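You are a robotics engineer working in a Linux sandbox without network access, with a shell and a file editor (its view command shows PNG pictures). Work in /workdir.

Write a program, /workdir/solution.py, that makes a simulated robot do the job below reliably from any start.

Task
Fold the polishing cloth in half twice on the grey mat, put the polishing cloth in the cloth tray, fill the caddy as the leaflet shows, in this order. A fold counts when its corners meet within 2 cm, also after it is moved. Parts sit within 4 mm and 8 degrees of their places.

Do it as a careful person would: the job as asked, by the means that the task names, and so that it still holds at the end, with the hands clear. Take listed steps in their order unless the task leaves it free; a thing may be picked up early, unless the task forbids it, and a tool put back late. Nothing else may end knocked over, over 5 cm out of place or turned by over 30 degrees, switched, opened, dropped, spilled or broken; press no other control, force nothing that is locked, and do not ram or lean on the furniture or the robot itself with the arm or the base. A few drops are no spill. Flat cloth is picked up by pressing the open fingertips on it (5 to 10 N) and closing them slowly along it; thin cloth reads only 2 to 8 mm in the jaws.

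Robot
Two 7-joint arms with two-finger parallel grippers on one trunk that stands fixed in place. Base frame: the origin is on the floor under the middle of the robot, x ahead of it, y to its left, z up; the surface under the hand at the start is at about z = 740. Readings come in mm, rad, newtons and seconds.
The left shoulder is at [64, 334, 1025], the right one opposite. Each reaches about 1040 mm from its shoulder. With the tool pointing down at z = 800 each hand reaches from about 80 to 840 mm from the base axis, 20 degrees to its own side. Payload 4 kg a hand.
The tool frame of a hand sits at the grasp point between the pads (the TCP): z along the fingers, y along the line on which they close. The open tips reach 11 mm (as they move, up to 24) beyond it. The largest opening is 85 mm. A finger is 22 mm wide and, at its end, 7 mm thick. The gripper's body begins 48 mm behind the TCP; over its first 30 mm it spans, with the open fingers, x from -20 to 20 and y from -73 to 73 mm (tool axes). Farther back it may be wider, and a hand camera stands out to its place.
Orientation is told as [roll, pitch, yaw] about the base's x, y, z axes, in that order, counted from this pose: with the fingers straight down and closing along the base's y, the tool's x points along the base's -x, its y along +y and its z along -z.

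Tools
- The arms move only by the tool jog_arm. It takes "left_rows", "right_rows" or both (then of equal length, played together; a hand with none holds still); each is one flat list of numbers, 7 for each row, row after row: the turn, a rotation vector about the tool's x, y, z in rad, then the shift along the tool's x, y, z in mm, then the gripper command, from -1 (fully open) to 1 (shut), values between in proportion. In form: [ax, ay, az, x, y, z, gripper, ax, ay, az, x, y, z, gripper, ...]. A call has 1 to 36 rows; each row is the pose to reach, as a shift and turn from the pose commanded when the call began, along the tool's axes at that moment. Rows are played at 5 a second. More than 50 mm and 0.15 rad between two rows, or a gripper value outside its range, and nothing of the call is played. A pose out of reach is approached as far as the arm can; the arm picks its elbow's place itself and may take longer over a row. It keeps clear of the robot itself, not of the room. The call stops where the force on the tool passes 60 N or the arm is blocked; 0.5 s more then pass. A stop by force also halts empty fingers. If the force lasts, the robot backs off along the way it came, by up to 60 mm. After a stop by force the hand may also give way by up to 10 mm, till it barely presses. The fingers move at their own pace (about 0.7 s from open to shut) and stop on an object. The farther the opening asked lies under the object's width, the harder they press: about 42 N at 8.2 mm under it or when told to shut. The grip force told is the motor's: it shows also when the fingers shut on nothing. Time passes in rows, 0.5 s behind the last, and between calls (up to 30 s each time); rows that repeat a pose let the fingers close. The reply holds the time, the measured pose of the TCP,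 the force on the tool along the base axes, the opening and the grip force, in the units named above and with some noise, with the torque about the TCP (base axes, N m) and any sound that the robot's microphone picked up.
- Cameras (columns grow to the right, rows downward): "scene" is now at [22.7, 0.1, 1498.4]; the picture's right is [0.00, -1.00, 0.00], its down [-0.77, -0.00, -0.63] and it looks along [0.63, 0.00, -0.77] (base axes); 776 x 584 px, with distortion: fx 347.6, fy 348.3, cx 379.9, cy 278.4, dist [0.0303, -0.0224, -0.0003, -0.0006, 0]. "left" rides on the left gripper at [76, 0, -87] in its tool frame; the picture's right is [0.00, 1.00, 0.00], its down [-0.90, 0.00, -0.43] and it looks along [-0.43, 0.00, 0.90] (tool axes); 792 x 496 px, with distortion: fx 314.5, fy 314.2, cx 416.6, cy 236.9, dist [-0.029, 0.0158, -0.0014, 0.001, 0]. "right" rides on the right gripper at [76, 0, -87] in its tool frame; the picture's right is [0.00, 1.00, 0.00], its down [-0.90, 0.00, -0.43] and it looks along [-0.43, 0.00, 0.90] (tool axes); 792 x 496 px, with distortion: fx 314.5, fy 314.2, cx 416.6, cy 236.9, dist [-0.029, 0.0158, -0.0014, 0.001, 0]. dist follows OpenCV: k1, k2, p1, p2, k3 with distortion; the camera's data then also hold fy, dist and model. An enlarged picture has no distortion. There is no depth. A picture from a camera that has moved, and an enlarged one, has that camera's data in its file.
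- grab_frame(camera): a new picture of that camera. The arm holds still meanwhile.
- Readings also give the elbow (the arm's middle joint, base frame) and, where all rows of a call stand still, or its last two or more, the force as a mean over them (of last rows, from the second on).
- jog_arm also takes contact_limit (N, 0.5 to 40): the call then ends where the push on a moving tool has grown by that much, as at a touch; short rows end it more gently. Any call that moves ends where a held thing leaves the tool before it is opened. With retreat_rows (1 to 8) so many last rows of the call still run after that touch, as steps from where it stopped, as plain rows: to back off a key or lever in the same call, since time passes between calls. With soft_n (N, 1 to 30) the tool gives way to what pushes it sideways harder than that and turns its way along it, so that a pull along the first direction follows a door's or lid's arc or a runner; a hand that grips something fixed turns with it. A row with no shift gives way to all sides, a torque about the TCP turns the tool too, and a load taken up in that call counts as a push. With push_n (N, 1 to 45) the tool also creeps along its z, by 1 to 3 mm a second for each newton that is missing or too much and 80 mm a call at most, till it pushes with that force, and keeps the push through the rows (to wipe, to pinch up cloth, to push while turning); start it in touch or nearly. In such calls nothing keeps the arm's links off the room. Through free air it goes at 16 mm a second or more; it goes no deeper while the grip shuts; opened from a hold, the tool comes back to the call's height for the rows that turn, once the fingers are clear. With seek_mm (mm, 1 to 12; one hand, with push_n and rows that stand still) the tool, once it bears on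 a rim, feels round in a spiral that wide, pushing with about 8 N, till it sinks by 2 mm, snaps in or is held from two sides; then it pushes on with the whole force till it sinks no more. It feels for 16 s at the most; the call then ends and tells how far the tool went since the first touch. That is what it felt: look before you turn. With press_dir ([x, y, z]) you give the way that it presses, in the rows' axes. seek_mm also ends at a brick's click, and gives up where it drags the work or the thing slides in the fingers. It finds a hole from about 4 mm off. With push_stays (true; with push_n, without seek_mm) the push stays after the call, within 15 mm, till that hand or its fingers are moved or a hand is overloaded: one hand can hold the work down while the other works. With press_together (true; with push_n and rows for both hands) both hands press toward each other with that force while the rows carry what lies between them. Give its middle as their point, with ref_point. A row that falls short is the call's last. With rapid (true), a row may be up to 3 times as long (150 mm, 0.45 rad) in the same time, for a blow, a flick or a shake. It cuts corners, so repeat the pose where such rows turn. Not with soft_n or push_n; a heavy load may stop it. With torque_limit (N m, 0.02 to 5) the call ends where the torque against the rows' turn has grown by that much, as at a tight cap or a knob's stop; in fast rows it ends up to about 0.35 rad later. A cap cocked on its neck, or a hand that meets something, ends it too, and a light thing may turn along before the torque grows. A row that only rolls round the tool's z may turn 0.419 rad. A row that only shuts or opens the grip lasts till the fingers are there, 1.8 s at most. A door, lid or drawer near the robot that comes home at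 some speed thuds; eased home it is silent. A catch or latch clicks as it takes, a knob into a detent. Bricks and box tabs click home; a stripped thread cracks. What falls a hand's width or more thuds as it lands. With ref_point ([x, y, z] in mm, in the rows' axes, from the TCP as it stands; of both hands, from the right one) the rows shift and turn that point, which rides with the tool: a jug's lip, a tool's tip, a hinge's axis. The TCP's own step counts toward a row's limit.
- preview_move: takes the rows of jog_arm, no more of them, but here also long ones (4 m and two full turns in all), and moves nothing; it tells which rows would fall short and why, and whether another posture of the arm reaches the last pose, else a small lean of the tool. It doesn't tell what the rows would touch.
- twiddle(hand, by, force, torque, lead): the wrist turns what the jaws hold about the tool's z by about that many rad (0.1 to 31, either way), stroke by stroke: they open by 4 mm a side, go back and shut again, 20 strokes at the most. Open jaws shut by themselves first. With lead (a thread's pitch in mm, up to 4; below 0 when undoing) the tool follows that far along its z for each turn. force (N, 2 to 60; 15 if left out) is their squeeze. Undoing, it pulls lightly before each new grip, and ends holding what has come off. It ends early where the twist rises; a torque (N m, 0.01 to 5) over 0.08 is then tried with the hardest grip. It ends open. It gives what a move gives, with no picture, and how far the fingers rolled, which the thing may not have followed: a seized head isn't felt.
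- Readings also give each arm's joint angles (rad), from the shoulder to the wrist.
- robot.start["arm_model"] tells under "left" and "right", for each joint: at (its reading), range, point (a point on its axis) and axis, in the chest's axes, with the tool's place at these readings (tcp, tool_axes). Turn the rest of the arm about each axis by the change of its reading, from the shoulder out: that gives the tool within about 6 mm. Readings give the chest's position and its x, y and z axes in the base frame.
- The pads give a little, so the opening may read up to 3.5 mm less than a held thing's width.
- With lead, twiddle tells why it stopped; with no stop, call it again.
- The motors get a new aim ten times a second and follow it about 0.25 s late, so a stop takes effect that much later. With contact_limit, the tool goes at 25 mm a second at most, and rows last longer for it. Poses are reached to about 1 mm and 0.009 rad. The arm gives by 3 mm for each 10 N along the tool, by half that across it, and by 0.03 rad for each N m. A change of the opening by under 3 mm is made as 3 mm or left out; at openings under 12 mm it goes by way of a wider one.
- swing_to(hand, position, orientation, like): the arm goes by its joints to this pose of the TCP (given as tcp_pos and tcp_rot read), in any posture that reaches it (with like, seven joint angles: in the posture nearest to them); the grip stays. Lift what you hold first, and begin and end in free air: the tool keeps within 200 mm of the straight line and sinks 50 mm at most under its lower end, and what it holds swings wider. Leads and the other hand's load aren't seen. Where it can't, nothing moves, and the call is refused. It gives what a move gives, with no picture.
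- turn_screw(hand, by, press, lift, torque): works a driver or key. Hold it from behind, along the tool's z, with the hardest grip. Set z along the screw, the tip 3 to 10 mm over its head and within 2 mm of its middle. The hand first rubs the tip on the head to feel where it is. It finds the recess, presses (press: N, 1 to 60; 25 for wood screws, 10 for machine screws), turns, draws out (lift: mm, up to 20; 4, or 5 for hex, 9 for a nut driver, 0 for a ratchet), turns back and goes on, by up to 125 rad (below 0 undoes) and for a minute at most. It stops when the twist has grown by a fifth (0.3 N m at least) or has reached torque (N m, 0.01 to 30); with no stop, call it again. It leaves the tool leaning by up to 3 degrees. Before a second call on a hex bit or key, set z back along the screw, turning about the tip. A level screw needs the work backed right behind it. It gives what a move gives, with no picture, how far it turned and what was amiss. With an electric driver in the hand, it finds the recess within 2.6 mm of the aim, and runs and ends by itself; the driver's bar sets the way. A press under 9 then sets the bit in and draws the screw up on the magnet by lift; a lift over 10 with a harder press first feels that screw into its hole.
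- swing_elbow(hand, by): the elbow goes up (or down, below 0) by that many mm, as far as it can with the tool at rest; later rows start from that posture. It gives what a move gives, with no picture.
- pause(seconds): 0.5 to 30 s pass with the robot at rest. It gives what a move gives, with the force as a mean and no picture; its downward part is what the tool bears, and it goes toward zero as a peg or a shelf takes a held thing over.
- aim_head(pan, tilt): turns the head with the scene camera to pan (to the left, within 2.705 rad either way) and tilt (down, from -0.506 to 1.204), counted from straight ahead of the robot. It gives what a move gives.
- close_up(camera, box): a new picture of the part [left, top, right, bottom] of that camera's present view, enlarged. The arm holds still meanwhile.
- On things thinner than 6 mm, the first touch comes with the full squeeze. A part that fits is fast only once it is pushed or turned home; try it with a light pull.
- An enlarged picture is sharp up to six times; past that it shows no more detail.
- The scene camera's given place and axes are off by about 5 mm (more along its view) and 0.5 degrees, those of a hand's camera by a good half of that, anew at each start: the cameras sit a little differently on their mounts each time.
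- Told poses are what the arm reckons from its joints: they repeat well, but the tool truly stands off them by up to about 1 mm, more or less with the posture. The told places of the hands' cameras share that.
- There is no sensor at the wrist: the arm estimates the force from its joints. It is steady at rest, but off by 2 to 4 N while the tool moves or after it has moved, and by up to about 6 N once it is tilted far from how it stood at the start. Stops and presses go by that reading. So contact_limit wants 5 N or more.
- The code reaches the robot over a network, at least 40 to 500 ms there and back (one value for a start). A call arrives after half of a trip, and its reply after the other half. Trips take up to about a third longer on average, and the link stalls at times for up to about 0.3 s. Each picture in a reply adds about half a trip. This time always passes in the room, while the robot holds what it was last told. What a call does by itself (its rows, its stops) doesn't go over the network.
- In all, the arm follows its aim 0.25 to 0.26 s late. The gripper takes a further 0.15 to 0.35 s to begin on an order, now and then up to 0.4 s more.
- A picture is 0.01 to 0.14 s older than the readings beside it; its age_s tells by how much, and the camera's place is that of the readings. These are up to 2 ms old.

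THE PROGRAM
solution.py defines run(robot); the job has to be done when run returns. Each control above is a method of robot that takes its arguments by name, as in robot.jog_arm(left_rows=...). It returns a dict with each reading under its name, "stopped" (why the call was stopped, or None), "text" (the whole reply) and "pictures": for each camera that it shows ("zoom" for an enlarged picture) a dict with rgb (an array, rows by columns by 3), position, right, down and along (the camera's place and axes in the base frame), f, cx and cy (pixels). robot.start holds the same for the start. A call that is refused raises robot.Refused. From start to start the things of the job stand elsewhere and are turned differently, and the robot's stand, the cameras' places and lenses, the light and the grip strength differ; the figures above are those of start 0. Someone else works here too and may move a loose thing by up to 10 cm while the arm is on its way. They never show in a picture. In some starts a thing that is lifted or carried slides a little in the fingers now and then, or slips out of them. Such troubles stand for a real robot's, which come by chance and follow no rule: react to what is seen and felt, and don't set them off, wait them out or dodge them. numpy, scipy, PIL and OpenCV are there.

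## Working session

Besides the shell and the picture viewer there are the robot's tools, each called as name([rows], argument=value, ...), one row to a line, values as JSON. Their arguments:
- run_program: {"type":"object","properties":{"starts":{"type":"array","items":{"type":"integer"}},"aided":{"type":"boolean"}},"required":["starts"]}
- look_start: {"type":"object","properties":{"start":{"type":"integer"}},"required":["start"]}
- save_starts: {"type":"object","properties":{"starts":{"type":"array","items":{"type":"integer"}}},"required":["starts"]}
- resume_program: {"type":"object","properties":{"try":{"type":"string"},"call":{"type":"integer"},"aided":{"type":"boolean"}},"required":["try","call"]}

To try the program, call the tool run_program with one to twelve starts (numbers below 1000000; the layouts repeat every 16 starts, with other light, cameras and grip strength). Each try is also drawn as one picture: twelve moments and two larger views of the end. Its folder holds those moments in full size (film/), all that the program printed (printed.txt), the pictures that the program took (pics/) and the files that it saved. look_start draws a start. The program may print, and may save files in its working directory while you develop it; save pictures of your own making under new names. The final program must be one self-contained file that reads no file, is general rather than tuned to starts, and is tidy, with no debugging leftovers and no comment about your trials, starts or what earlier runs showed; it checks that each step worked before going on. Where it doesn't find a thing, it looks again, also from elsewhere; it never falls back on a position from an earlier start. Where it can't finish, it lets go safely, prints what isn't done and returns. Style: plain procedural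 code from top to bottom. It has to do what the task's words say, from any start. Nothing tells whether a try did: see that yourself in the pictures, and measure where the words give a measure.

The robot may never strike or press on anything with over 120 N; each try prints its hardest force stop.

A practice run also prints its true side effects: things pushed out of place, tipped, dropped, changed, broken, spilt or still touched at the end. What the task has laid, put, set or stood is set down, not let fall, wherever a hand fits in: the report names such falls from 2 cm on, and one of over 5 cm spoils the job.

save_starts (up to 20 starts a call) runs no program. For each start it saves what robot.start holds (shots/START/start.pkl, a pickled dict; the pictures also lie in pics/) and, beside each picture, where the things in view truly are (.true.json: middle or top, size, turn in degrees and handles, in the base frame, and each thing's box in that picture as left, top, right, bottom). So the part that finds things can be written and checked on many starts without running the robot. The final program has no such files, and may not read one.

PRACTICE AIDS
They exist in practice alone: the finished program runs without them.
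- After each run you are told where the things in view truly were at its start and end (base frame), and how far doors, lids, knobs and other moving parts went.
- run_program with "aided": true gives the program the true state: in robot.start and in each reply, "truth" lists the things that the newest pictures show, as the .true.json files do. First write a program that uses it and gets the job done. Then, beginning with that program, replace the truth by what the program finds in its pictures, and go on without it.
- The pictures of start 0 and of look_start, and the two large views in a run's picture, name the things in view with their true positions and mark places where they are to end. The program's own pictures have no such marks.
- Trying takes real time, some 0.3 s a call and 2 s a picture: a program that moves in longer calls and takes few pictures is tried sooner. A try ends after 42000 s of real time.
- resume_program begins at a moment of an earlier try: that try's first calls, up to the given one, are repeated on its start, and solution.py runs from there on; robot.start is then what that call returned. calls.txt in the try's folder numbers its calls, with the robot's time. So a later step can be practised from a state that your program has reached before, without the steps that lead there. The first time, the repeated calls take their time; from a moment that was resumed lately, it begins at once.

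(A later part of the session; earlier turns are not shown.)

```bash
cd /workdir && ls && ls dev src && wc -l src/*.py && cat src/a_core.py
```

```text
__pycache__
dev
pics
runs
shots
solution.py
src
start0
view
dev:
build.sh
cam.py
crop.py
dl.py
e1.py
e2.py
e3.py
e4.py
e5.py
e6.py
e7.py
e8.py
ed.py
fake.py
g1.py
g2.py
kin.py
logs.py
maps.py
montage.py
p1.py
p2.py
q1.py
q2.py
q3.py
q4.py
q5.py
q6.py
q7.py
rows.py
showlog.py
truth.py
v1.py
x.sh
xbase.py
xh.py

src:
a_core.py
c_camera.py
d_things.py
e_paths.py
f_parts.py
g_cloth.py
x_run.py
z_dev.py
  237 src/a_core.py
  112 src/c_camera.py
  180 src/d_things.py
  118 src/e_paths.py
  305 src/f_parts.py
  320 src/g_cloth.py
   84 src/x_run.py
   47 src/z_dev.py
 1403 total
"""Fold the polishing cloth twice, lay it in the tray, then fill the cleaning caddy.

Lengths are in mm, angles in rad, places in the robot's base frame.
"""
import cv2
import numpy as np
from scipy.fft import irfft2, rfft2
from scipy.optimize import least_squares, minimize
from scipy.spatial.distance import cdist
from scipy.spatial.transform import Rotation

HANDS = ("left", "right")
SIDE = {"left": 1, "right": -1}
OTHER = {"left": "right", "right": "left"}
X, Y, Z = np.eye(3)
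TOOL_DOWN = np.diag([-1.0, 1.0, -1.0])
TABLE = 740.0
OPEN = 85.0

SHOULDER = {"left": np.array([60.0, 332.0, 1025.0]), "right": np.array([60.0, -332.0, 1025.0])}
UPPER_ARM, FOREARM, WRIST_TO_TCP = 421.0, 314.5, 309.5
JOINT_SIGN = {"left": np.array([-1, 1, 1, 1, 1, 1, 1]), "right": np.array([1, 1, -1, 1, -1, 1, -1])}
JOINT_LIMIT = np.array([3.054, 2.199, 3.054, 2.53, 3.054, 2.042, 3.054])

MAT = (690, 910)
TRAY = (230, 22)
LEAFLET = 420
CLOTH = 315
CADDY = (204, 58, 28)
COLOURS = {"teal": (187, 19, 0.17), "red": (9, 16, 0.55), "green": (135, 32, 0.2), "yellow": (48, 14, 0.38), "blue": (209, 13, 0.33)}
# In the leaflet's order. Shapes are rings (height, radius) from the foot up; a hole is (place along the caddy, diameter).
PARTS = {
    "cleaner bottle": {
        "colour": "teal", "width": 34, "squeeze": 28, "middle": 44, "grip": 72, "slope": 0, "label": True,
        "hole": (76, 35.6),
        "shape": [("colour", [(0, 17), (28, 17)]), ("unsure", [(28, 17), (68, 17)]), ("colour", [(68, 17), (76, 17), (82, 11)]),
                  ("white", [(82, 9.5), (97, 9.5), (112, 6.5)])]},
    "dust blower": {
        "colour": "red", "width": 50, "squeeze": 40, "middle": 57, "grip": 59, "slope": 0.2, "label": False,
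        "hole": (18, 29.6),
        "shape": [("black", [(0, 14), (26, 14)]),
                  ("colour", [(26, 14), (33, 20), (44, 24), (57, 25), (70, 24.5), (81, 21), (89, 13)]),
                  ("black", [(89, 9), (98, 4)]), ("black", [(98, 4), (128, 2)])]},
    "swab tube": {
        "colour": "green", "width": 24, "squeeze": 19, "middle": 42, "grip": 72, "slope": 0, "label": True,
        "hole": (-38, 24.6),
        "shape": [("colour", [(0, 11.5), (30, 11.5)]), ("white", [(30, 11.5), (61, 11.5)]), ("colour", [(61, 11.5), (68, 11.5)]),
                  ("colour", [(68, 12.5), (83, 12.5)])]},
    "lens brush": {
        "colour": "yellow", "width": 17, "squeeze": 9, "middle": 42, "grip": 64, "slope": 0, "label": False,
        "hole": (-84, 19),
        "shape": [("colour", [(0, 8.6), (84, 8.6)]), ("unsure", [(84, 6), (98, 6)]), ("black", [(98, 6), (115, 7.5), (125, 5)])]},
}
HOLE_DEPTH = 23

state = {}


class Failed(Exception):
    """A step did not work out."""


def need(condition, trouble):
    if not condition:
        raise Failed(trouble)


# ---------------------------------------------------------------- geometry

def vec(*values):
    return np.array(values, float)


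def norm(v):
    return float(np.linalg.norm(v))


def unit(v):
    return np.asarray(v, float) / (norm(v) + 1e-12)


def level(p, z=0.0):
    return vec(p[0], p[1], z)


def heading(angle):
    return vec(np.cos(angle), np.sin(angle), 0)


def bearing(v):
    return float(np.arctan2(v[1], v[0]))


def wrap(angle):
    return (angle + np.pi) % (2 * np.pi) - np.pi


def spin(axis, angle):
    return Rotation.from_rotvec(unit(axis) * angle).as_matrix()


def turn_between(first, second):
    return Rotation.from_matrix(second @ first.T).as_rotvec()


def upright(camera_side):
    """The tool straight down, with its camera on the given side."""
    x = unit(level(camera_side))
    return np.column_stack([x, np.cross(-Z, x), -Z])


def pointed(R, toward, angle):
    """The tool tipped so that its fingers point more toward a level direction."""
    return spin(np.cross(-Z, level(toward)), angle) @ R


def tip_length(gap):
    """How far the fingertips reach beyond the TCP at this opening."""
    return 24 - 57.15 + np.sqrt(57.15 ** 2 - (gap / 2 - 6.2) ** 2)


def tips_at(p, R, gap=0.0):
    """The waypoint that has the middle of the fingertips at p."""
    return p - tip_length(gap) * R[:, 2], R, gap


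# ---------------------------------------------------------------- arms

def pose(hand):
    now = state["now"]
    R = Rotation.from_euler("xyz", now[hand + "_tcp_rot"]).as_matrix() @ TOOL_DOWN
    return np.array(now[hand + "_tcp_pos"], float), R


def tips(hand):
    p, R = pose(hand)
    return p + tip_length(state["gap"][hand]) * R[:, 2]


def width(hand):
    return state["now"][hand + "_gripper_width"]


def joints(hand):
    return np.array(state["now"][hand + "_joint angles"])


def move(ways, step=40.0, hold=0, **options):
    """Play each hand's waypoints (place, rotation, opening; None keeps it) in straight lines.

    Returns whether the hands got there.
    """
    ways = {hand: way if isinstance(way, list) else [way] for hand, way in ways.items()}
    last = {hand: (*state["aim"][hand], state["gap"][hand]) for hand in ways}
    rows = {hand: [] for hand in ways}
    for goals in zip(*ways.values()):
        count, legs = 1, {}
        for hand, goal in zip(ways, goals):
            goal = (*goal, None, None)
            p, R, gap = (old if new is None else new for old, new in zip(last[hand], goal))
            turn = Rotation.from_matrix(last[hand][1].T @ R).as_rotvec()
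            count = max(count, int(np.ceil(max(norm(p - last[hand][0]) / step, norm(turn) / 0.145))))
            legs[hand] = (*last[hand][:2], p - last[hand][0], turn, gap)
            last[hand] = (p, R, gap)
        for hand, (p, R, shift, turn, gap) in legs.items():
            rows[hand] += [(p + shift * k, R @ Rotation.from_rotvec(turn * k).as_matrix(), gap)
                           for k in np.arange(1, count + 1) / count]
    rows = {hand: played + played[-1:] * hold for hand, played in rows.items()}
    while rows[hand]:
        count = safe_rows(rows.get("right", []))
        if count == 0:
            state["now"] = state["robot"].swing_elbow(hand="right", by=150)
            count = safe_rows(rows["right"])
            need(count, "the right elbow would meet the wall")
        lists = {}
        for hand in ways:
            p0, R0 = state["aim"][hand]
            lists[hand + "_rows"] = [
                float(number) for p, R, gap in rows[hand][:count]
                for number in (*Rotation.from_matrix(R0.T @ R).as_rotvec(), *R0.T @ (p - p0), 1 - 2 * gap / OPEN)]
        state["now"] = now = state["robot"].jog_arm(**lists, **options)
        arrived = not now["stopped"] and "out of reach" not in now["text"]
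        for hand in ways:
            p, R, state["gap"][hand] = rows[hand][:count][-1]
            state["aim"][hand] = (p, R) if arrived and "push_n" not in options else pose(hand)
            del rows[hand][:count]
        if not arrived:
            return False
    return True


def arm_at(hand, angles):
    """The tool's place and rotation, the joints' places and their axes at these joint angles."""
    model, R, shift, points, axes = state["arms"][hand], np.eye(3), state["now"]["chest position"], [], []
    for at, point, axis, angle in zip(model["at"], model["point"], model["axis"], angles):
        points.append(R @ point + shift)
        axes.append(R @ axis)
        turn = spin(axes[-1], angle - at)
        R, shift = turn @ R, turn @ (shift - points[-1]) + points[-1]
    return R @ model["tcp"] + shift, R @ np.transpose(model["tool_axes"]), np.array(points), np.array(axes)


def safe_rows(rows):
    """How many of these rows the right arm can play, by the least joint motion, before its elbow nears the wall."""
    angles = joints("right")
    for count, (p, R, _) in enumerate(rows[:36]):
        for _ in range(3):
            at, turned, points, axes = arm_at("right", angles)
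            slopes = np.hstack([np.cross(axes, at - points) / 1000, axes]).T
            angles = angles + np.linalg.lstsq(slopes, np.append((p - at) / 1000, turn_between(turned, R)), rcond=0.01)[0]
        if points[3, 1] < min(state.get("wall", -490) + 110, posture("right", p, R)[1][1] - 20):
            return count
    return 36


def swing(hand, p, R):
    """Go by the joints to a pose in free air, ending with the elbow up."""
    rot = Rotation.from_matrix(R @ TOOL_DOWN).as_euler("xyz")
    state["now"] = now = state["robot"].swing_to(hand=hand, position=[float(v) for v in p], orientation=list(map(float, rot)),
                                                 like=[float(v) for v in posture(hand, p, R)[0]])
    state["aim"][hand] = pose(hand)
    need(not now["stopped"], f"the {hand} arm was stopped on its way")


def posture(hand, p, R):
    """Joint angles, elbow place and room to the arm's limits (rad) at a pose, with the elbow up."""
    wrist, shoulder = p - WRIST_TO_TCP * R[:, 2], SHOULDER[hand]
    span, line = norm(wrist - shoulder), unit(wrist - shoulder)
    hinge = unit(np.cross(Z, line))
    along = min((UPPER_ARM ** 2 - FOREARM ** 2 + span ** 2) / (2 * span), UPPER_ARM)
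    upper = along * line + np.sqrt(UPPER_ARM ** 2 - along ** 2) * np.cross(line, hinge)
    fore = unit(wrist - shoulder - upper)
    M = np.array([np.cross(hinge, fore), hinge, fore]) @ R @ np.diag([-1.0, -1.0, 1.0])
    angles = vec(bearing(line), np.arctan2(upper @ unit(level(line)), upper[2]), 0, np.arccos(np.clip(fore @ unit(upper), -1, 1)),
                 np.arctan2(M[1, 2], M[0, 2]), np.arccos(np.clip(M[2, 2], -1, 1)), np.arctan2(M[2, 1], -M[2, 0]))
    room = min(*(JOINT_LIMIT - np.abs(angles)), angles[3] - 0.1, angles[5] - 0.2)
    return angles * JOINT_SIGN[hand], shoulder + upper, room
```

```bash
cd /workdir && cat src/g_cloth.py && cat src/x_run.py
```

```text
# ---------------------------------------------------------------- room for the cloth

def spot(ahead, left, up=0.0):
    """A place counted from where the middle of the cloth's near edge is to lie."""
    return state["origin"] + vec(ahead, left, up)


def intrusion(spheres, depth, half_width):
    """How far these balls reach into a patch of the folding area."""
    ahead, left, _ = (spheres[:, :3] - state["origin"]).T
    return np.max(np.minimum(depth - ahead, left + half_width) + spheres[:, 3])


def in_the_way(name, foot, axis):
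    return intrusion(part_spheres(name, foot, axis), 370, 255 if axis[2] > 0.9 else 180) > 0


def find_tray_again():
    tray = find_tray(look("scene", state["tray"], 330))
    need(tray is not None, "the tray is not to be seen")
    state["tray"], state["tray turn"] = tray


def make_room():
    """Choose the folding area, to the right of the tray, and move out of it whatever is in the way."""
    for _ in range(7):
        survey()
        find_tray_again()
        edge = state["tray"][1] - TRAY[0] / 2 * (1 + abs(np.sin(state["tray turn"])))
        state["origin"] = vec(max(state["front"] + 45, 360), min(edge - 190, state["wall"] + 530), TABLE)
        name = next((name for name, place in state["parts"].items() if in_the_way(name, *place)), None)
        middle, angle = state["caddy"]
        if name:
            standing = state["parts"][name][1][2] > 0.9 or name != "lens brush"
            goals = [place for p in free_spots(name, lambda p: p[1] < spot(0, -200)[1])
                     for place in ([(p, Z)] if standing else [lying(name, *p[:2], turn) for turn in (np.pi, -np.pi / 2)])]
            others = obstacles(name)
            shift_part(name, [goal for goal in goals if not in_the_way(name, *goal) and distance(part_spheres(name, *goal), others) > 15
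                              and on_mat(goal[0], 15) and on_mat(goal[0] + 125 * goal[1], 15)][:12])
        elif intrusion(caddy_spheres(middle, angle), 150, 160) > 0:
            others = obstacles("caddy")
            for shift in sorted((vec(x, -y, 0) for x in range(0, 160, 10) for y in range(0, 160, 10)), key=norm):
                way = np.vstack([caddy_spheres(middle + k * shift, angle) for k in (0.5, 1)])
                if intrusion(caddy_spheres(middle + shift, angle), 162, 172) < 0 and distance(way, others) > 4 and way[:, 1].min() > state["wall"] + 25:
                    state.setdefault("caddy's place", middle)
                    shift_caddy(middle + shift)
                    break
            else:
                return
        else:
            return


# ---------------------------------------------------------------- seeing the cloth

def cloth_outline(centre, radius):
    """The outline of the cloth as the head sees it against the mat, with a point for each mm or so."""
    view = look("scene", centre, radius)
    cells = grid(state["front"] + np.arange(-2, 520), state["wall"] + np.arange(40, MAT[1] + 40), TABLE + 2)
    yellow = np.pad(evidence(view, "yellow")[1:-1, 1:-1], 1, constant_values=-1)
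    if "lens brush" in state["parts"]:
        foot, axis = state["parts"]["lens brush"]
        handle = project(view, foot + rings([(-4, 12), (90, 12)]) @ axes_along(axis).T)
        cv2.fillConvexPoly(yellow, cv2.convexHull(handle.astype(np.int32)), -1)
    mask = cv2.morphologyEx((sample(view, yellow, cells) > 0).astype(np.uint8), cv2.MORPH_CLOSE, np.ones((3, 3)))
    contours = [c for c in cv2.findContours(mask, cv2.RETR_EXTERNAL, cv2.CHAIN_APPROX_NONE)[0] if cv2.contourArea(c) > 3000]
    need(contours, "the cloth is not to be seen")
    columns, rows = max(contours, key=cv2.contourArea)[:, 0].T
    note('truth', true_corners() - state['origin']) #dbg
    return level(cells[0, 0], TABLE) + np.column_stack([rows, columns, 0 * rows])


def tip_toward(outline, way):
    """The cloth's farthest point that way, and the way into the cloth from there."""
    points = np.roll(outline, -np.argmax(outline @ way), axis=0)
    inward = unit(unit(points[35:70].mean(axis=0) - points[0]) + unit(points[-70:-35].mean(axis=0) - points[0]) - 0.3 * unit(way))
    return points[0], inward


def corner_toward(outline, way):
    """Where the two edges at the farthest point that way would meet, and how much is missing of a square corner there."""
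    points = np.roll(outline, -np.argmax(outline @ way), axis=0)[:, :2].astype(np.float32)
    lines = [cv2.fitLine(side, cv2.DIST_HUBER, 0, 0.01, 0.01)[:, 0] for side in (points[18:85], points[-85:-18])]
    normals = np.array([(line[1], -line[0]) for line in lines])
    corner = np.linalg.lstsq(normals, [normal @ line[2:] for normal, line in zip(normals, lines)], rcond=None)[0]
    return level(corner, TABLE), np.min(np.linalg.norm(points - corner, axis=1)) + 25 * abs(normals[0] @ normals[1])


def near_edge(outline):
    """The cloth's near corners by hand, the ways along that edge (leftward) and off it, and the worst flaw in mm."""
    found = {hand: corner_toward(outline, SIDE[hand] * Y - X) for hand in HANDS}
    corners = {hand: found[hand][0] for hand in HANDS}
    along = unit(corners["left"] - corners["right"])
    flaws = [flaw for _, flaw in found.values()] + [abs(norm(corners["left"] - corners["right"]) - CLOTH) / 2]
    note('edge', *[c - state['origin'] for c in corners.values()], np.array(flaws)) #dbg
    return corners, along, np.cross(along, Z), max(flaws)


# ---------------------------------------------------------------- handling the cloth

def slant(hand, inward, forward=0.0):
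    """The tool closing along x, with its camera outward and its fingers pointing inward and forward."""
    return pointed(pointed(upright(SIDE[hand] * Y), -SIDE[hand] * Y, inward), X, forward)


def closing_along(hand, way):
    side = np.cross(Z, way)
    return upright(side * np.sign(side @ (X + 0.3 * SIDE[hand] * Y)))


def step_aside(*hands):
    need(move({hand: [(level(state["aim"][hand][0], max(state["aim"][hand][0][2], 830)),), (spot(20, SIDE[hand] * 300, 190), upright(X), 30)]
               for hand in hands}, step=48), "a hand was stopped on its way")


def pinch(grips, layers=1, ridge=False):
    """Pin the cloth with one finger and sweep its edge against that finger with the other.

    A grip is a point of the edge, the way into the cloth and how far in to pin it. Returns whether all hold.
    """
    tilt, press = 0.02 * (layers > 1) * layers, 2 + 0.4 * (layers > 1)
    above, down, shut = {}, {}, {}
    for hand, (edge, inward, bite) in grips.items():
        R, gap = pointed(closing_along(hand, inward), inward, tilt), 46 if ridge else bite + 10 + 2 * layers

        def at(opening, height=0):
            reach = bite - (gap if ridge else opening) / 2
            return tips_at(level(edge + reach * inward, TABLE + height - press + (opening / 2 + 7) * tilt), R, opening)
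        above[hand], down[hand] = [at(gap, 100), at(gap, 26)], at(gap)
        shut[hand] = [at(opening) for opening in np.linspace(gap, 0, 7)[1:]]
    need(move(above, step=48), "a hand was stopped on its way to the cloth")
    move(down, step=6, hold=1, contact_limit=22)
    need(all(tips(hand)[2] < TABLE + 12 for hand in grips), "a finger met something on its way to the cloth")
    note('F', *[state['now'][hand + '_wrist_force'][2] for hand in grips]) #dbg
    move(shut, hold=2)
    note('W', layers, *[width(hand) for hand in grips]) #dbg
    state["pinching"] |= set(grips)
    return all(width(hand) > 0.9 * layers for hand in grips)


def release(*hands):
    """Open the fingers a little and draw them up without dragging the cloth."""
    move({hand: (state["aim"][hand][0] + 3 * Z, None, 24) for hand in hands}, hold=1)
    ways = {}
    for hand in hands:
        p, R = state["aim"][hand]
        ways[hand] = [(p + 25 * Z - 8 * level(R[:, 2]), None, 36), (p + 70 * Z - 20 * level(R[:, 2]),)]
    state["pinching"] -= set(hands)
    move(ways, step=20)


def carry(ways, **options):
    """Move the fingertips that pinch the cloth through these places and rotations."""
    arrived = move({hand: [tips_at(p, R) for p, R in way] for hand, way in ways.items()}, **options)
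    need(all(width(hand) > 0.7 for hand in ways), "the cloth slipped")
    need(arrived or "contact_limit" in options, "a hand was stopped as it carried the cloth")


def carry_abreast(span, way, **options):
    """Carry the cloth with the hands side by side; the way is a list of (ahead, up, slant)."""
    carry({hand: [(spot(ahead, SIDE[hand] * span / 2, up), slant(hand, inward, inward / 5)) for ahead, up, inward in way]
           for hand in HANDS}, **options)


def lay_out():
    """Lay the hanging cloth down away from the robot, so that its lowest part is nearest, and look at it."""
    span = norm(tips("left") - tips("right"))
    carry_abreast(span, [(-20, 298, 0.6), (85, 205, 0.6), (225, 80, 0.3), (262, 52, 0.3)], step=30)
    return cloth_outline(spot(110, 0), 230)


def take_tip(hand, way, outline, doubled=False):
    """Pinch the cloth's farthest point that way, a little deeper after each miss."""
    for bite in (38, 48, 58, 68):
        tip, inward = tip_toward(outline, way)
        note('tip', hand, tip - state['origin'], inward, bite, doubled) #dbg
        if pinch({hand: (tip, inward, bite + 16 * doubled)}, ridge=doubled):
            return
        release(hand)
        step_aside(hand)
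        outline = cloth_outline(spot(110, 40), 330)
    raise Failed("the fingers can't get hold of the cloth")


def hang_taut():
    """Lift the cloth by both grips and draw them apart till it is taut. Returns their distance."""
    span = min(norm(tips("left") - tips("right")), 380)
    carry_abreast(span, [(110, 150, 0.3), (90, 340, 0.6), (-20, 365, 0.6)], hold=1)
    carry_abreast(min(span + 120, 410), [(-20, 365, 0.6)], step=2.2, contact_limit=5)
    note('taut', span, norm(tips("left") - tips("right")), state['now']['left_wrist_force'], state['now']['right_wrist_force']) #dbg
    span = norm(tips("left") - tips("right")) - 5
    carry_abreast(span, [(-20, 365, 0.6)], hold=2)
    return span


def spread():
    """Lay the cloth out flat, whatever state it is in.

    Whichever way a cloth hangs, its lowest point is a corner. So each hand in turn takes the lowest point,
    till they hold the two ends of an edge.
    """
    step_aside(*HANDS)
    take_tip("left", Y - X, cloth_outline(spot(150, 40), 400))
    R = pointed(upright(X), -Y, 0.45)
    carry({"left": [(tips("left") + 150 * Z, pointed(upright(X), -Y, 0.2)), (spot(80, -140, 440), R)]}, hold=3)
    carry({"left": [(spot(80, 225, 110), R)]}, step=35)
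    take_tip("right", -Y, cloth_outline(spot(80, 0), 230))
    hand = "left"
    for _ in range(6):
        span = hang_taut()
        outline = lay_out()
        corners, along, _, flaw = near_edge(outline)
        spread_out = span < 310 and along[1] > 0.9 and flaw < 30 and norm(corners["left"] - corners["right"]) > 265
        carry_abreast(span, [(235, 36, 0.3)])
        if spread_out:
            release(*HANDS)
            return
        release(hand)
        take_tip(hand, -X, outline, doubled=span > 335)
        hand = OTHER[hand]
    raise Failed("the cloth won't lie flat")


def fold_once(overshoot=12, wider=4, tilt=0.6):
    """Take the near corners, lay the cloth out again from them and bring them back onto the other two."""
    bite = 32
    inset = bite / np.sqrt(2)
    for _ in range(4):
        step_aside(*HANDS)
        outline = cloth_outline(spot(110, 0), 230)
        corners, along, back, flaw = near_edge(outline)
        need(flaw < 40, "the cloth doesn't lie flat")
        grips = {hand: (outline[np.argmin(np.linalg.norm(outline - corners[hand], axis=1))], unit(back - SIDE[hand] * along), bite)
                 for hand in HANDS}
        if not pinch(grips):
            release(*HANDS)
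            continue
        span = min(norm(tips("left") - tips("right")), CLOTH - 2 * inset) + 6
        carry_abreast(span - 10, [(85, 90, 0.3), (105, 260, 0.6), (55, 335, 0.6)])
        carry_abreast(span, [(-20, 335, 0.6)], hold=5)
        corners, along, back, new_flaw = near_edge(lay_out())
        if max(flaw, new_flaw) < 12:
            break
        carry_abreast(span, [(235, 36, 0.3)])
        release(*HANDS)
    else:
        raise Failed("the cloth's corners won't lie flat")
    middle, ways = (corners["left"] + corners["right"]) / 2, {}
    for hand in HANDS:
        inward = unit(back - SIDE[hand] * along)
        R0 = state["aim"][hand][1]
        turn = turn_between(R0, pointed(closing_along(hand, inward), inward, tilt))
        ways[hand] = [(middle + ahead * back + SIDE[hand] * (span / 2 + share * wider) * along + up * Z, Rotation.from_rotvec(turn * share).as_matrix() @ R0)
                      for ahead, up, share in ((240, 78, 0), (190, 105, 0.1), (140, 110, 0.3), (75, 80, 0.6), (inset + 10 - overshoot, 35, 0.9), (inset - 4 - overshoot, 10, 1))]
    carry(ways, step=30, hold=1)
    release(*HANDS)
    step_aside(*HANDS)
    return corners


def stroke(strokes, layers):
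    """Press the shut fingertips on the top layer and slide it; a stroke is a place and a shift."""
    def way(hand, *stops):
        place, shift = strokes[hand]
        return [tips_at(level(place + share * shift, TABLE + up), closing_along(hand, shift)) for share, up in stops]

    low = layers - 1.2
    need(move({hand: way(hand, (0, 80), (0, 22), (0, low)) for hand in strokes}, step=48, hold=1), "a hand was stopped on its way to the cloth")
    note('F', *[state['now'][hand + '_wrist_force'][2] for hand in strokes]) #dbg
    move({hand: way(hand, (1, low)) for hand in strokes}, step=5, hold=1)
    move({hand: way(hand, (1, 20), (1, 70)) for hand in strokes})


def fold_again(offset=14):
    """Lift the strip at its middle, so that its halves hang side by side, and lay it down toward the tray."""
    outline = cloth_outline(spot(80, 0), 200)
    corners, along, back, _ = near_edge(outline)
    line = (corners["left"] + corners["right"]) / 2 - offset * along
    ahead = ((outline - line) @ back)[np.abs((outline - line) @ along) < 12]
    need(130 < np.ptp(ahead) < 185, "the first fold is not in half")
    need(pinch({"left": (line + ahead.min() * back, back, 28)}, layers=2), "the fingers missed a layer")
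    carry({"left": [(tips("left") + 4 * Z, pointed(state["aim"]["left"][1], back, 0.35))]})
    need(pinch({"right": (line + ahead.max() * back, -back, 28)}, layers=2), "the fingers missed a layer")
    turn, span = spin(Z, -bearing(back)), (tips("right") - tips("left")) @ back
    rotations = {"left": turn @ state["aim"]["left"][1], "right": turn @ state["aim"]["right"][1]}
    start = (tips("left") - state["origin"])[1]

    def way(*stops):
        return {hand: [(spot(28 + span * (hand == "right"), left, up), rotations[hand]) for left, up in stops] for hand in HANDS}

    carry(way((start, 60), (start - 20, 150), (-90, 190)), step=30, hold=4)
    cloth_outline(spot(80, -90, 100), 200) #dbg
    carry(way((-72, 152), (105, 18), (120, 12)), step=25, hold=1)
    cloth_outline(spot(80, 40), 150) #dbg
    release(*HANDS)
    step_aside(*HANDS)


def put_in_tray(lift=70):
    """Take the folded cloth by its last crease and draw it into the tray."""
    find_tray_again()
    outline = cloth_outline(spot(80, 40), 150)
    far, near = (corner_toward(outline, Y + side * X)[0] for side in (1, -1))
    inward = np.cross(unit(far - near), Z)
    crease = (far + near) / 2
    crease = outline[np.argmin(np.linalg.norm(outline - crease, axis=1))]
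    need(pinch({"left": (crease, inward, 30)}, layers=3), "the fingers missed the folded cloth")
    ahead, left = heading(state["tray turn"]), heading(state["tray turn"] + np.pi / 2)
    R, end = pointed(closing_along("left", left), -left, 0.5), state["tray"] + 62 * left
    start = tips("left")
    if lift < 100:
        way = [(start + vec(20, 10, 40), R), (level(end - 170 * left, TABLE + lift), R), (level(end - 50 * left, TABLE + lift), R)]
    else:
        way = [(start + vec(0, -40, 120), R), (start + vec(0, -60, lift), R), (end - 140 * left + lift * Z, R), (end - 125 * left + 140 * Z, R)]
    carry({"left": way + [(end + 16 * Z, R)]}, step=25, hold=1)
    release("left")
    move({"left": (spot(-20, 480, 200), upright(X))})
    cloth_outline(state["tray"], 150)


# ---------------------------------------------------------------- the job

def get_ready(robot):
    """Bring the arms into a known posture, find the things and tune the cameras to the arms."""
    start = robot.start
    state.update(robot=robot, now=start, gap=dict.fromkeys(HANDS, OPEN), held=None, parts={}, seated=set(), tried=[], pinching=set(), cameras={},
                 arms=start["arm_model"], fix=dict.fromkeys((*HANDS, "scene"), np.zeros(6)))
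    state["aim"] = {hand: pose(hand) for hand in HANDS}
    for hand in HANDS:
        view, (p, R) = view_of(start["pictures"][hand]), pose(hand)
        state["cameras"][hand] = dict(view, place=R.T @ (view["place"] - p), axes=view["axes"] @ R)
    robot.aim_head(pan=0, tilt=0.9)
    state["cameras"]["scene"] = view_of(robot.grab_frame(camera="scene")["pictures"]["scene"])
    move({"left": (vec(400, 300, 1020),), "right": (vec(430, -230, 1020),)})
    swing("left", vec(300, 420, 1000), upright(X))
    swing("right", vec(380, -260, 1000), upright(X))
    move({"right": (vec(215, -320, 1000),)}, hold=1)
    view = look("scene", vec(560, -60, TABLE), 480)
    tray = find_tray(view)
    need(tray is not None, "the tray is not to be seen")
    state["tray"] = tray[0]
    find_bounds(view, tray[0])
    note('bounds', state['front'], state['wall'], *state['leaflet']) #dbg
    survey()
    calibrate()


def calibrate():
    """Tune the hand cameras on the fingers, then the head's on where they see the tray and the caddy."""
    for _ in range(3):
        before = state["tray"], state["caddy"][0]
        R = pointed(upright(X), X, 0.5)
        travel("left", before[0] + vec(-105, 0, 220), R, OPEN)
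        travel("right", vec(before[1][0] - 40, max(before[1][1], state["wall"] + 150), 950), R, OPEN)
        tuned = [calibrate_hand_camera(hand) for hand in HANDS]
        close = find_tray(look("left", before[0], 175)), find_caddy(look("right", before[1], 130))
        for hand in HANDS:
            park(hand)
        view = look("scene", (before[0] + before[1]) / 2, 380)
        seen = find_tray(view), find_caddy(view)
        need(seen[0] and seen[1], "the tray or the caddy is not to be seen")
        state["tray"], state["caddy"] = seen[0][0], seen[1]
        if all(tuned) and all(close) and all(norm(a[0] - b) < 4 for a, b in zip(seen, before)):
            break
    else:
        raise Failed("the cameras can't be tuned")
    true, pixels = np.array([place for place, _ in close]), project(view, np.array([place for place, _ in seen]))
    doubt = vec(3, 3, 6, 0.005, 0.005, 0.005)
    state["fix"]["scene"] = doubt * least_squares(
        lambda q: np.append((project(corrected(view, q * doubt), true) - pixels) * 2, q), np.zeros(6)).x
    state["tray"], state["caddy"] = true[0], close[1]
    find_bounds(corrected(view, state["fix"]["scene"]), true[0])
    note('calib', true, state['fix']['scene'][:3], state['fix']['scene'][3:] * 1000, state['front'], state['wall']) #dbg


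def free_hands():
    """After a mishap: set down what is held, open the jaws and lift the hands."""
    for hand in HANDS:
        state["aim"][hand] = pose(hand)
    if state["held"] and holds(state["held"][0]):
        name, foot, axis = state["held"]
        p, R = pose("right")
        move({"right": (p + 30 * Z,)}, step=15)
        spot = free_spots(name, lambda spot: True)[0]
        set_down(name, spot - R @ foot, R)
    state["held"] = None
    for hand in HANDS:
        p, R = state["aim"][hand]
        if p[2] < 860:
            move({hand: [(p + 2 * Z, None, min(width(hand) + 15, OPEN)), (p + 2 * Z,), (p + 90 * Z,)]}, step=20)


def attempt(step, *arguments, tries=4):
    """Do a step, starting it afresh after a mishap."""
    for _ in range(tries):
        try:
            return step(*arguments)
        except (Failed, state["robot"].Refused) as trouble:
            note('FAILED', step.__name__, *arguments, trouble) #dbg
            last = str(trouble)
            free_hands()
    raise Failed(last)
```

```bash
cd /workdir && cat dev/fake.py && cat src/e_paths.py && cat src/z_dev.py && cat dev/build.sh
```

```text
exec(open('/workdir/dev/dl.py').read())
import pickle,traceback
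np.set_printoptions(precision=2,suppress=True,linewidth=200)
S=pickle.load(open('/workdir/shots/5/start.pkl','rb'))
class Fake:
    class Refused(Exception): pass
    def __init__(s,F,E):
        s.t=0; s.stats={}; s.g=dict.fromkeys(HANDS,85.); s.raised=0
        state.clear(); state.update(robot=s,arms=S['arm_model'],now={'chest position':S['chest position']},front=F,wall=E-675,parts={},seated=set(),tried=[],pinching=set(),held=None,tray=vec(F+215,E+115,740),origin=vec(max(F+45,360),E-190,740),gap=dict(s.g))
        state['tray turn']=0.
        P={'left':vec(300,420,1000),'right':vec(215,-320,1000)}; s.q={h:posture(h,P[h],upright(X))[0] for h in HANDS}; s.aim={h:(P[h],upright(X)) for h in HANDS}
        for h in HANDS: s.ik(h,*s.aim[h],8)
        state['now']=s.reply(); state['aim']=dict(s.aim)
    def ik(s,h,p,R,n=3):
        for _ in range(n):
            at,T,pts,ax=arm_at(h,s.q[h]); J=np.hstack([np.cross(ax,at-pts)/1000,ax]).T
            s.q[h]=s.q[h]+np.linalg.lstsq(J,np.append((p-at)/1000,turn_between(T,R)),rcond=.01)[0]
        return norm(arm_at(h,s.q[h])[0]-p)
    def reply(s):
        r={'chest position':S['chest position'],'stopped':None,'text':''}
        for h in HANDS:
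            p,R=s.aim[h]; r.update({h+'_tcp_pos':p,h+'_tcp_rot':Rotation.from_matrix(R@TOOL_DOWN).as_euler('xyz'),h+'_joint angles':s.q[h],h+'_gripper_width':max(s.g[h],4),h+'_wrist_force':np.zeros(3),h+'_elbow':arm_at(h,s.q[h])[2][3]})
        return r
    def swing_elbow(s,hand,by):
        s.raised+=1; s.q[hand]=posture(hand,*s.aim[hand])[0]; s.ik(hand,*s.aim[hand],6); return s.reply()
    def jog_arm(s,**kw):
        who=[f.name for f in traceback.extract_stack()[::-1] if f.name not in('jog_arm','move','carry','carry_abreast')][0]
        R_={h:np.reshape(kw[h+'_rows'],(-1,7)) for h in HANDS if h+'_rows' in kw}; A=dict(s.aim); n=len(next(iter(R_.values())))
        if kw.get('contact_limit')==5: n=6
        for i in range(n):
            st=s.stats.setdefault(who,dict(wall=999,lim=9,j4=9,j6=9,err=0,sep=999,dq=0,t=0)); st['t']+=.2; s.t+=.2; B={}
            for h in HANDS:
                if h in R_:
                    r=R_[h][i]; s.aim[h]=(A[h][0]+A[h][1]@r[3:6],A[h][1]@Rotation.from_rotvec(r[:3]).as_matrix()); s.g[h]=(1-r[6])*OPEN/2; q0=s.q[h].copy()
                    st['err']=max(st['err'],s.ik(h,*s.aim[h])); st['dq']=max(st['dq'],abs(s.q[h]-q0).max())
                q=s.q[h]; pts=arm_at(h,q)[2]; st['lim']=min(st['lim'],(JOINT_LIMIT-abs(q)).min()); st['j4']=min(st['j4'],q[3]); st['j6']=min(st['j6'],q[5])
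                o=hand_spheres(s.g[h]); o[:,:3]=s.aim[h][0]+o[:,:3]@s.aim[h][1].T
                B[h]=np.vstack([o,np.column_stack([np.linspace(pts[5],pts[3],6),np.full(6,48)])])
                if h=='right': st['wall']=min(st['wall'],(B[h][:,1]-B[h][:,3]).min()-state['wall'])
            st['sep']=min(st['sep'],distance(B['left'],B['right']))
        s.t+=.9; r=s.reply()
        if kw.get('contact_limit')==5: r['stopped']='x'
        return r
def poly(*c):
    c=[spot(*p) for p in c]; return np.vstack([np.linspace(a,b,int(norm(b-a)),endpoint=False) for a,b in zip(c,c[1:]+c[:1])])
def note(*a): pass
def find_tray_again(): pass
Q=[]
def cloth_outline(c,r): return Q.pop(0) if len(Q)>1 else Q[0]
def report(all_):
    for w in all_[0][1]:
        print(w.ljust(12),' '.join(f"{k}={(max if k in('err','dq','t') else min)((a[1][w][k],a[0]) for a in all_)[0]:.2f}@{(max if k in('err','dq','t') else min)((a[1][w][k],a[0]) for a in all_)[1]}" for k in all_[0][1][w]))
if __name__=='__main__':
    all_=[]
    for F,E in ((253,135),(303,185),(353,185),(353,85),(403,185),(403,135),(453,85)):
        f=Fake(F,E); sq=poly((0,157),(300,157),(300,-157),(0,-157))
        Q[:]=[poly((60,20),(200,40),(230,-90),(90,-110)),poly((80,-70),(30,200),(130,200)),poly((10,60),(200,130),(200,-130)),sq]
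        spread(); t1=f.t; fold_once(); Q[:]=[poly((0,157),(157,157),(157,-157),(0,-157))]; t2=f.t; fold_again()
        Q[:]=[poly((0,130),(157,130),(157,-27),(0,-27))]; t3=f.t; put_in_tray(); all_.append((f'{F}/{E}',f.stats)); print(F,E,f.raised,round(t1),round(t2),round(t3),round(f.t))
    report(all_)


# ---------------------------------------------------------------- keeping clear

def hand_spheres(gap):
    """The hand and wrist as balls (x, y, z, radius) in the tool's frame; the fingertips come first."""
    reach, half = tip_length(gap), gap / 2
    pairs = [(5, half + 3.5, reach - 6, 6), (-5, half + 3.5, reach - 6, 6), (0, half + 5, reach - 22, 12),
             (0, half + 14, reach - 45, 16), (0, 31 + half / 2, -62, 21), (0, 14, -68, 20), (58, 28, -168, 30)]
    single = [(0, 0, -118, 40), (0, 0, -160, 46), (0, 0, -205, 46), (0, 0, -255, 48), (80, 0, -98, 30), (55, 0, -130, 26)]
    return np.array([(x, side * y, z, r) for x, y, z, r in pairs for side in (1, -1)] + single)


def part_spheres(name, foot, axis):
    heights, radii = np.array([ring for _, profile in PARTS[name]["shape"] for ring in profile]).T
    along = np.linspace(8, heights[-1] - 6, 9)
    return np.column_stack([foot + along[:, None] * axis, np.interp(along, heights, radii) + 1])


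def caddy_spheres(middle, angle):
    points = np.array([(x, y, -14) for x in np.linspace(-88, 88, 11) for y in (-15, 0, 15)])
    return np.column_stack([middle + points @ spin(Z, angle).T, np.full(len(points), 16)])


def hole(name):
    """The middle of the floor of the part's hole."""
    middle, angle = state["caddy"]
    return middle + PARTS[name]["hole"][0] * heading(angle) - HOLE_DEPTH * Z


def obstacles(*without):
    """The leaflet, the caddy and the parts as balls."""
    left, right = state["leaflet"]
    back = np.cross(unit(left - right), Z)
    spheres = [[(*(left + (right - left) * k + (17 + 0.5 * z) * back + z * Z), 18)
                for k in np.linspace(0.035, 0.965, 14) for z in range(15, 260, 30)]]
    if "caddy" not in without:
        spheres.append(caddy_spheres(*state["caddy"]))
    spheres += [part_spheres(name, *place) for name, place in state["parts"].items() if name not in without]
    spheres += [part_spheres(name, hole(name), Z) for name in state["seated"] if name not in without]
    return np.vstack(spheres)


def distance(spheres, others):
    return float(np.min(cdist(spheres[:, :3], others[:, :3]) - spheres[:, 3:] - others[:, 3]))


def clearance(hand, p, R, gap, others, load=None):
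    """How far the arm and its load keep from the room; far below zero where it can't reach."""
    _, elbow, room = posture(hand, p, R)
    if room < 0.08:
        return -100 + 100 * room
    own = hand_spheres(gap) if load is None else np.vstack([hand_spheres(gap), load])
    own[:, :3] = p + own[:, :3] @ R.T
    arm = np.column_stack([np.linspace(p - WRIST_TO_TCP * R[:, 2], elbow, 4), np.full(4, 58)])
    above = np.min(own[6:20, 2] - own[6:20, 3]) - TABLE
    own = np.vstack([own, arm])
    return min(distance(own, others), np.min(own[:, 1] - own[:, 3]) - state["wall"], above)


def open_air(hand, p, R, height):
    """A place for the hand, near p, that is high and well away from the wall and the leaflet."""
    wrist_side = max(WRIST_TO_TCP * R[1, 2] - 70, 0)
    spot = vec(min(p[0], state["front"] + 300), max(p[1], state["wall"] + 200 + wrist_side), height)
    shifts = sorted((vec(x, y, 0) for x in range(-400, 401, 25) for y in (0, 50, 100)), key=norm)
    return next((spot + shift for shift in shifts if posture(hand, spot + shift, R)[2] > 0.2), spot)


def go(hand, p, R, gap, others, load):
    """Go to a pose by the lowest way that is clear."""
    p0, R0 = state["aim"][hand]
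    turn = turn_between(R0, R)

    def clear(way):
        poses = [(a + (b - a) * k, Rotation.from_rotvec(turn * (s + (t - s) * k)).as_matrix() @ R0)
                 for (a, s), (b, t) in zip([(p0, 0)] + way, way) for k in np.linspace(0, 1, 2 + int(norm(b - a) / 25))]
        return min(clearance(hand, *at, gap, others, load) for at in poses)

    wanted = min(15, clearance(hand, p0, R0, gap, others, load), clearance(hand, p, R, gap, others, load)) - 2
    ways = [[(level(p0, max(p0[2], z)), 0), (level(p, max(p[2], z)), 1)] for z in (0, max(p0[2], p[2]), 900, 940, 980)]
    for z in (900, 990):
        first, last = open_air(hand, p0, R0, max(p0[2], z)), open_air(hand, p, R, max(p[2], z))
        ways += [[(last, 1)], [(first, 0), (last, 1)], [(level(p0, first[2]), 0), (first, 0), (last, 1), (level(p, last[2]), 1)]]
    best = (-np.inf, None)
    for way in ways:
        best = max(best, (clear(way + [(p, 1)]), way), key=lambda option: option[0])
        if best[0] > wanted:
            break
    note('go', p, best[0], wanted, [w[0] for w in best[1]]) #dbg
    need(best[0] > min(wanted, 0) - 5, f"there is no clear way for the {hand} hand")
    way = [(a, Rotation.from_rotvec(turn * s).as_matrix() @ R0, gap) for a, s in best[1] if min(norm(a - p0), norm(a - p)) > 1]
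    need(move({hand: way + [(p, R, gap)]}, step=45 if load is None else 30, hold=1), f"the {hand} hand was stopped on its way")


def travel(hand, p, R, gap, carried=None):
    """Go to a pose round whatever is in the way; large turns are made high up, by the joints."""
    others, load = obstacles(carried), state["load"] if carried else None
    p0, R0 = state["aim"][hand]
    angles, elbow, _ = posture(hand, p0, R0)
    strayed = norm(state["now"][hand + "_elbow"] - elbow) > 70
    wound = abs(posture(hand, p, R)[0][6] - joints(hand)[6]) > 2.2
    if strayed or wound or norm(turn_between(R0, R)) > 0.75:
        height = 1010 if carried else 970
        if p0[2] < height - 5 or p0[1] < state["wall"] + 160:
            go(hand, open_air(hand, p0, R0, height), R0, state["gap"][hand], others, load)
        try:
            swing(hand, open_air(hand, p, R, max(height, p[2])), R)
        except state["robot"].Refused:
            swing(hand, vec(430, SIDE[hand] * 250, 1030), upright(X))
            swing(hand, open_air(hand, p, R, max(height, p[2])), R)
    go(hand, p, R, gap, others, load)


def park(hand, carried=None):
    """Take the hand to where it hides nothing of the mat from the head."""
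    p = vec(215, -320, 1000) if hand == "right" else vec(300, 420, 1000)
    if norm(state["aim"][hand][0] - p) > 10:
        travel(hand, p, upright(X), state["gap"][hand], carried)


# ---- dev only
import os, re, sys, pickle, time, traceback
say = print
LOG = []
def note(*a):
    def f(x):
        if isinstance(x, np.ndarray): return str(np.round(x, 2 if x.size and abs(x).max() < 7 else 0).tolist()).replace('.0,', ',').replace('.0]', ']').replace(' ', '')
        if isinstance(x, (float, np.floating)): return f'{x:.2f}'
        return str(x)
    with open('out.txt', 'a') as o: o.write(' '.join(f(x) for x in a) + '\n')
def variant():
    m = re.search(r'start(\d+)', os.getcwd()); return int(m.group(1)) // 16 if m else None
TRUTH = {}
def true_corners(): return np.array(TRUTH['polishing cloth']['own_corners'])
class Spy:
    def __init__(s, robot):
        s.r = robot; s.start = robot.start; s.Refused = robot.Refused; s.n = 0; s.t0 = time.time(); s.clock = 0
        for t in robot.start.get('truth', []): TRUTH[t['name']] = t
    def __getattr__(s, name):
        def call(**kw):
            who = '<'.join(f.name for f in traceback.extract_stack()[::-1][1:5] if f.name not in ('move', 'look', 'run', '<module>', '<listcomp>'))
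            try: r = getattr(s.r, name)(**kw)
            except s.Refused as e: note('REFUSED', name, who, e); raise
            s.n += 1; s.clock = r.get('clock', s.clock)
            for t in r.get('truth') or []: TRUTH[t['name']] = t
            e = dict(n=s.n, name=name, who=who, kw=kw, r={k: v for k, v in r.items() if k != 'pictures'}, aim=dict(state.get('aim', {})))
            for k, p in (r.get('pictures') or {}).items():
                e['pic'] = dict(p, rgb=cv2.imencode('.jpg', np.ascontiguousarray(p['rgb']), [1, 97, cv2.IMWRITE_JPEG_SAMPLING_FACTOR, cv2.IMWRITE_JPEG_SAMPLING_FACTOR_444])[1]); e['fix'] = dict(state.get('fix', {}))
            with open('log.pkl', 'ab') as o: pickle.dump(e, o)
            t = f'#{s.n} [{s.clock:.0f} {time.time()-s.t0:.0f}] {name[:5]} {who}'
            if 'left_tcp_pos' in r:
                for h in HANDS:
                    if h + '_rows' in kw or kw.get('hand') == h:
                        t += f" |{h[0]} {r[h+'_tcp_pos']} F{np.round(r[h+'_wrist_force']).astype(int).tolist()} w{r[h+'_gripper_width']} e{np.round(r[h+'_elbow']).astype(int).tolist()} j{np.min(JOINT_LIMIT-np.abs(r[h+'_joint angles'])):.2f}"
                ex = [l for l in r['text'].split('\n') if l and not l.startswith(('clock', 'left_', 'right_', 'chest', 'head', 'left joints', 'right joints', 'truth'))]
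                t += ' ' + ' '.join(ex)[:260]
            else: t += ' ' + kw.get('camera', '')
            note(t.replace(', ', ','))
            return r
        return call
main_run = globals().get('run')
def run(robot):
    try: (globals().get('experiment') or main_run)(Spy(robot))
    except Exception:
        note(traceback.format_exc()); say(traceback.format_exc()[-600:])
#!/bin/bash
# dev/build.sh [experiment files]  -> solution.py with the spy;   dev/build.sh final -> clean solution.py
cd /workdir
if [ "$1" = final ]; then cat src/[a-y]_*.py | grep -v '#dbg$' > solution.py; else cat src/[a-y]_*.py "$@" src/z_dev.py > solution.py; fi
python3 -m py_compile solution.py && date
```

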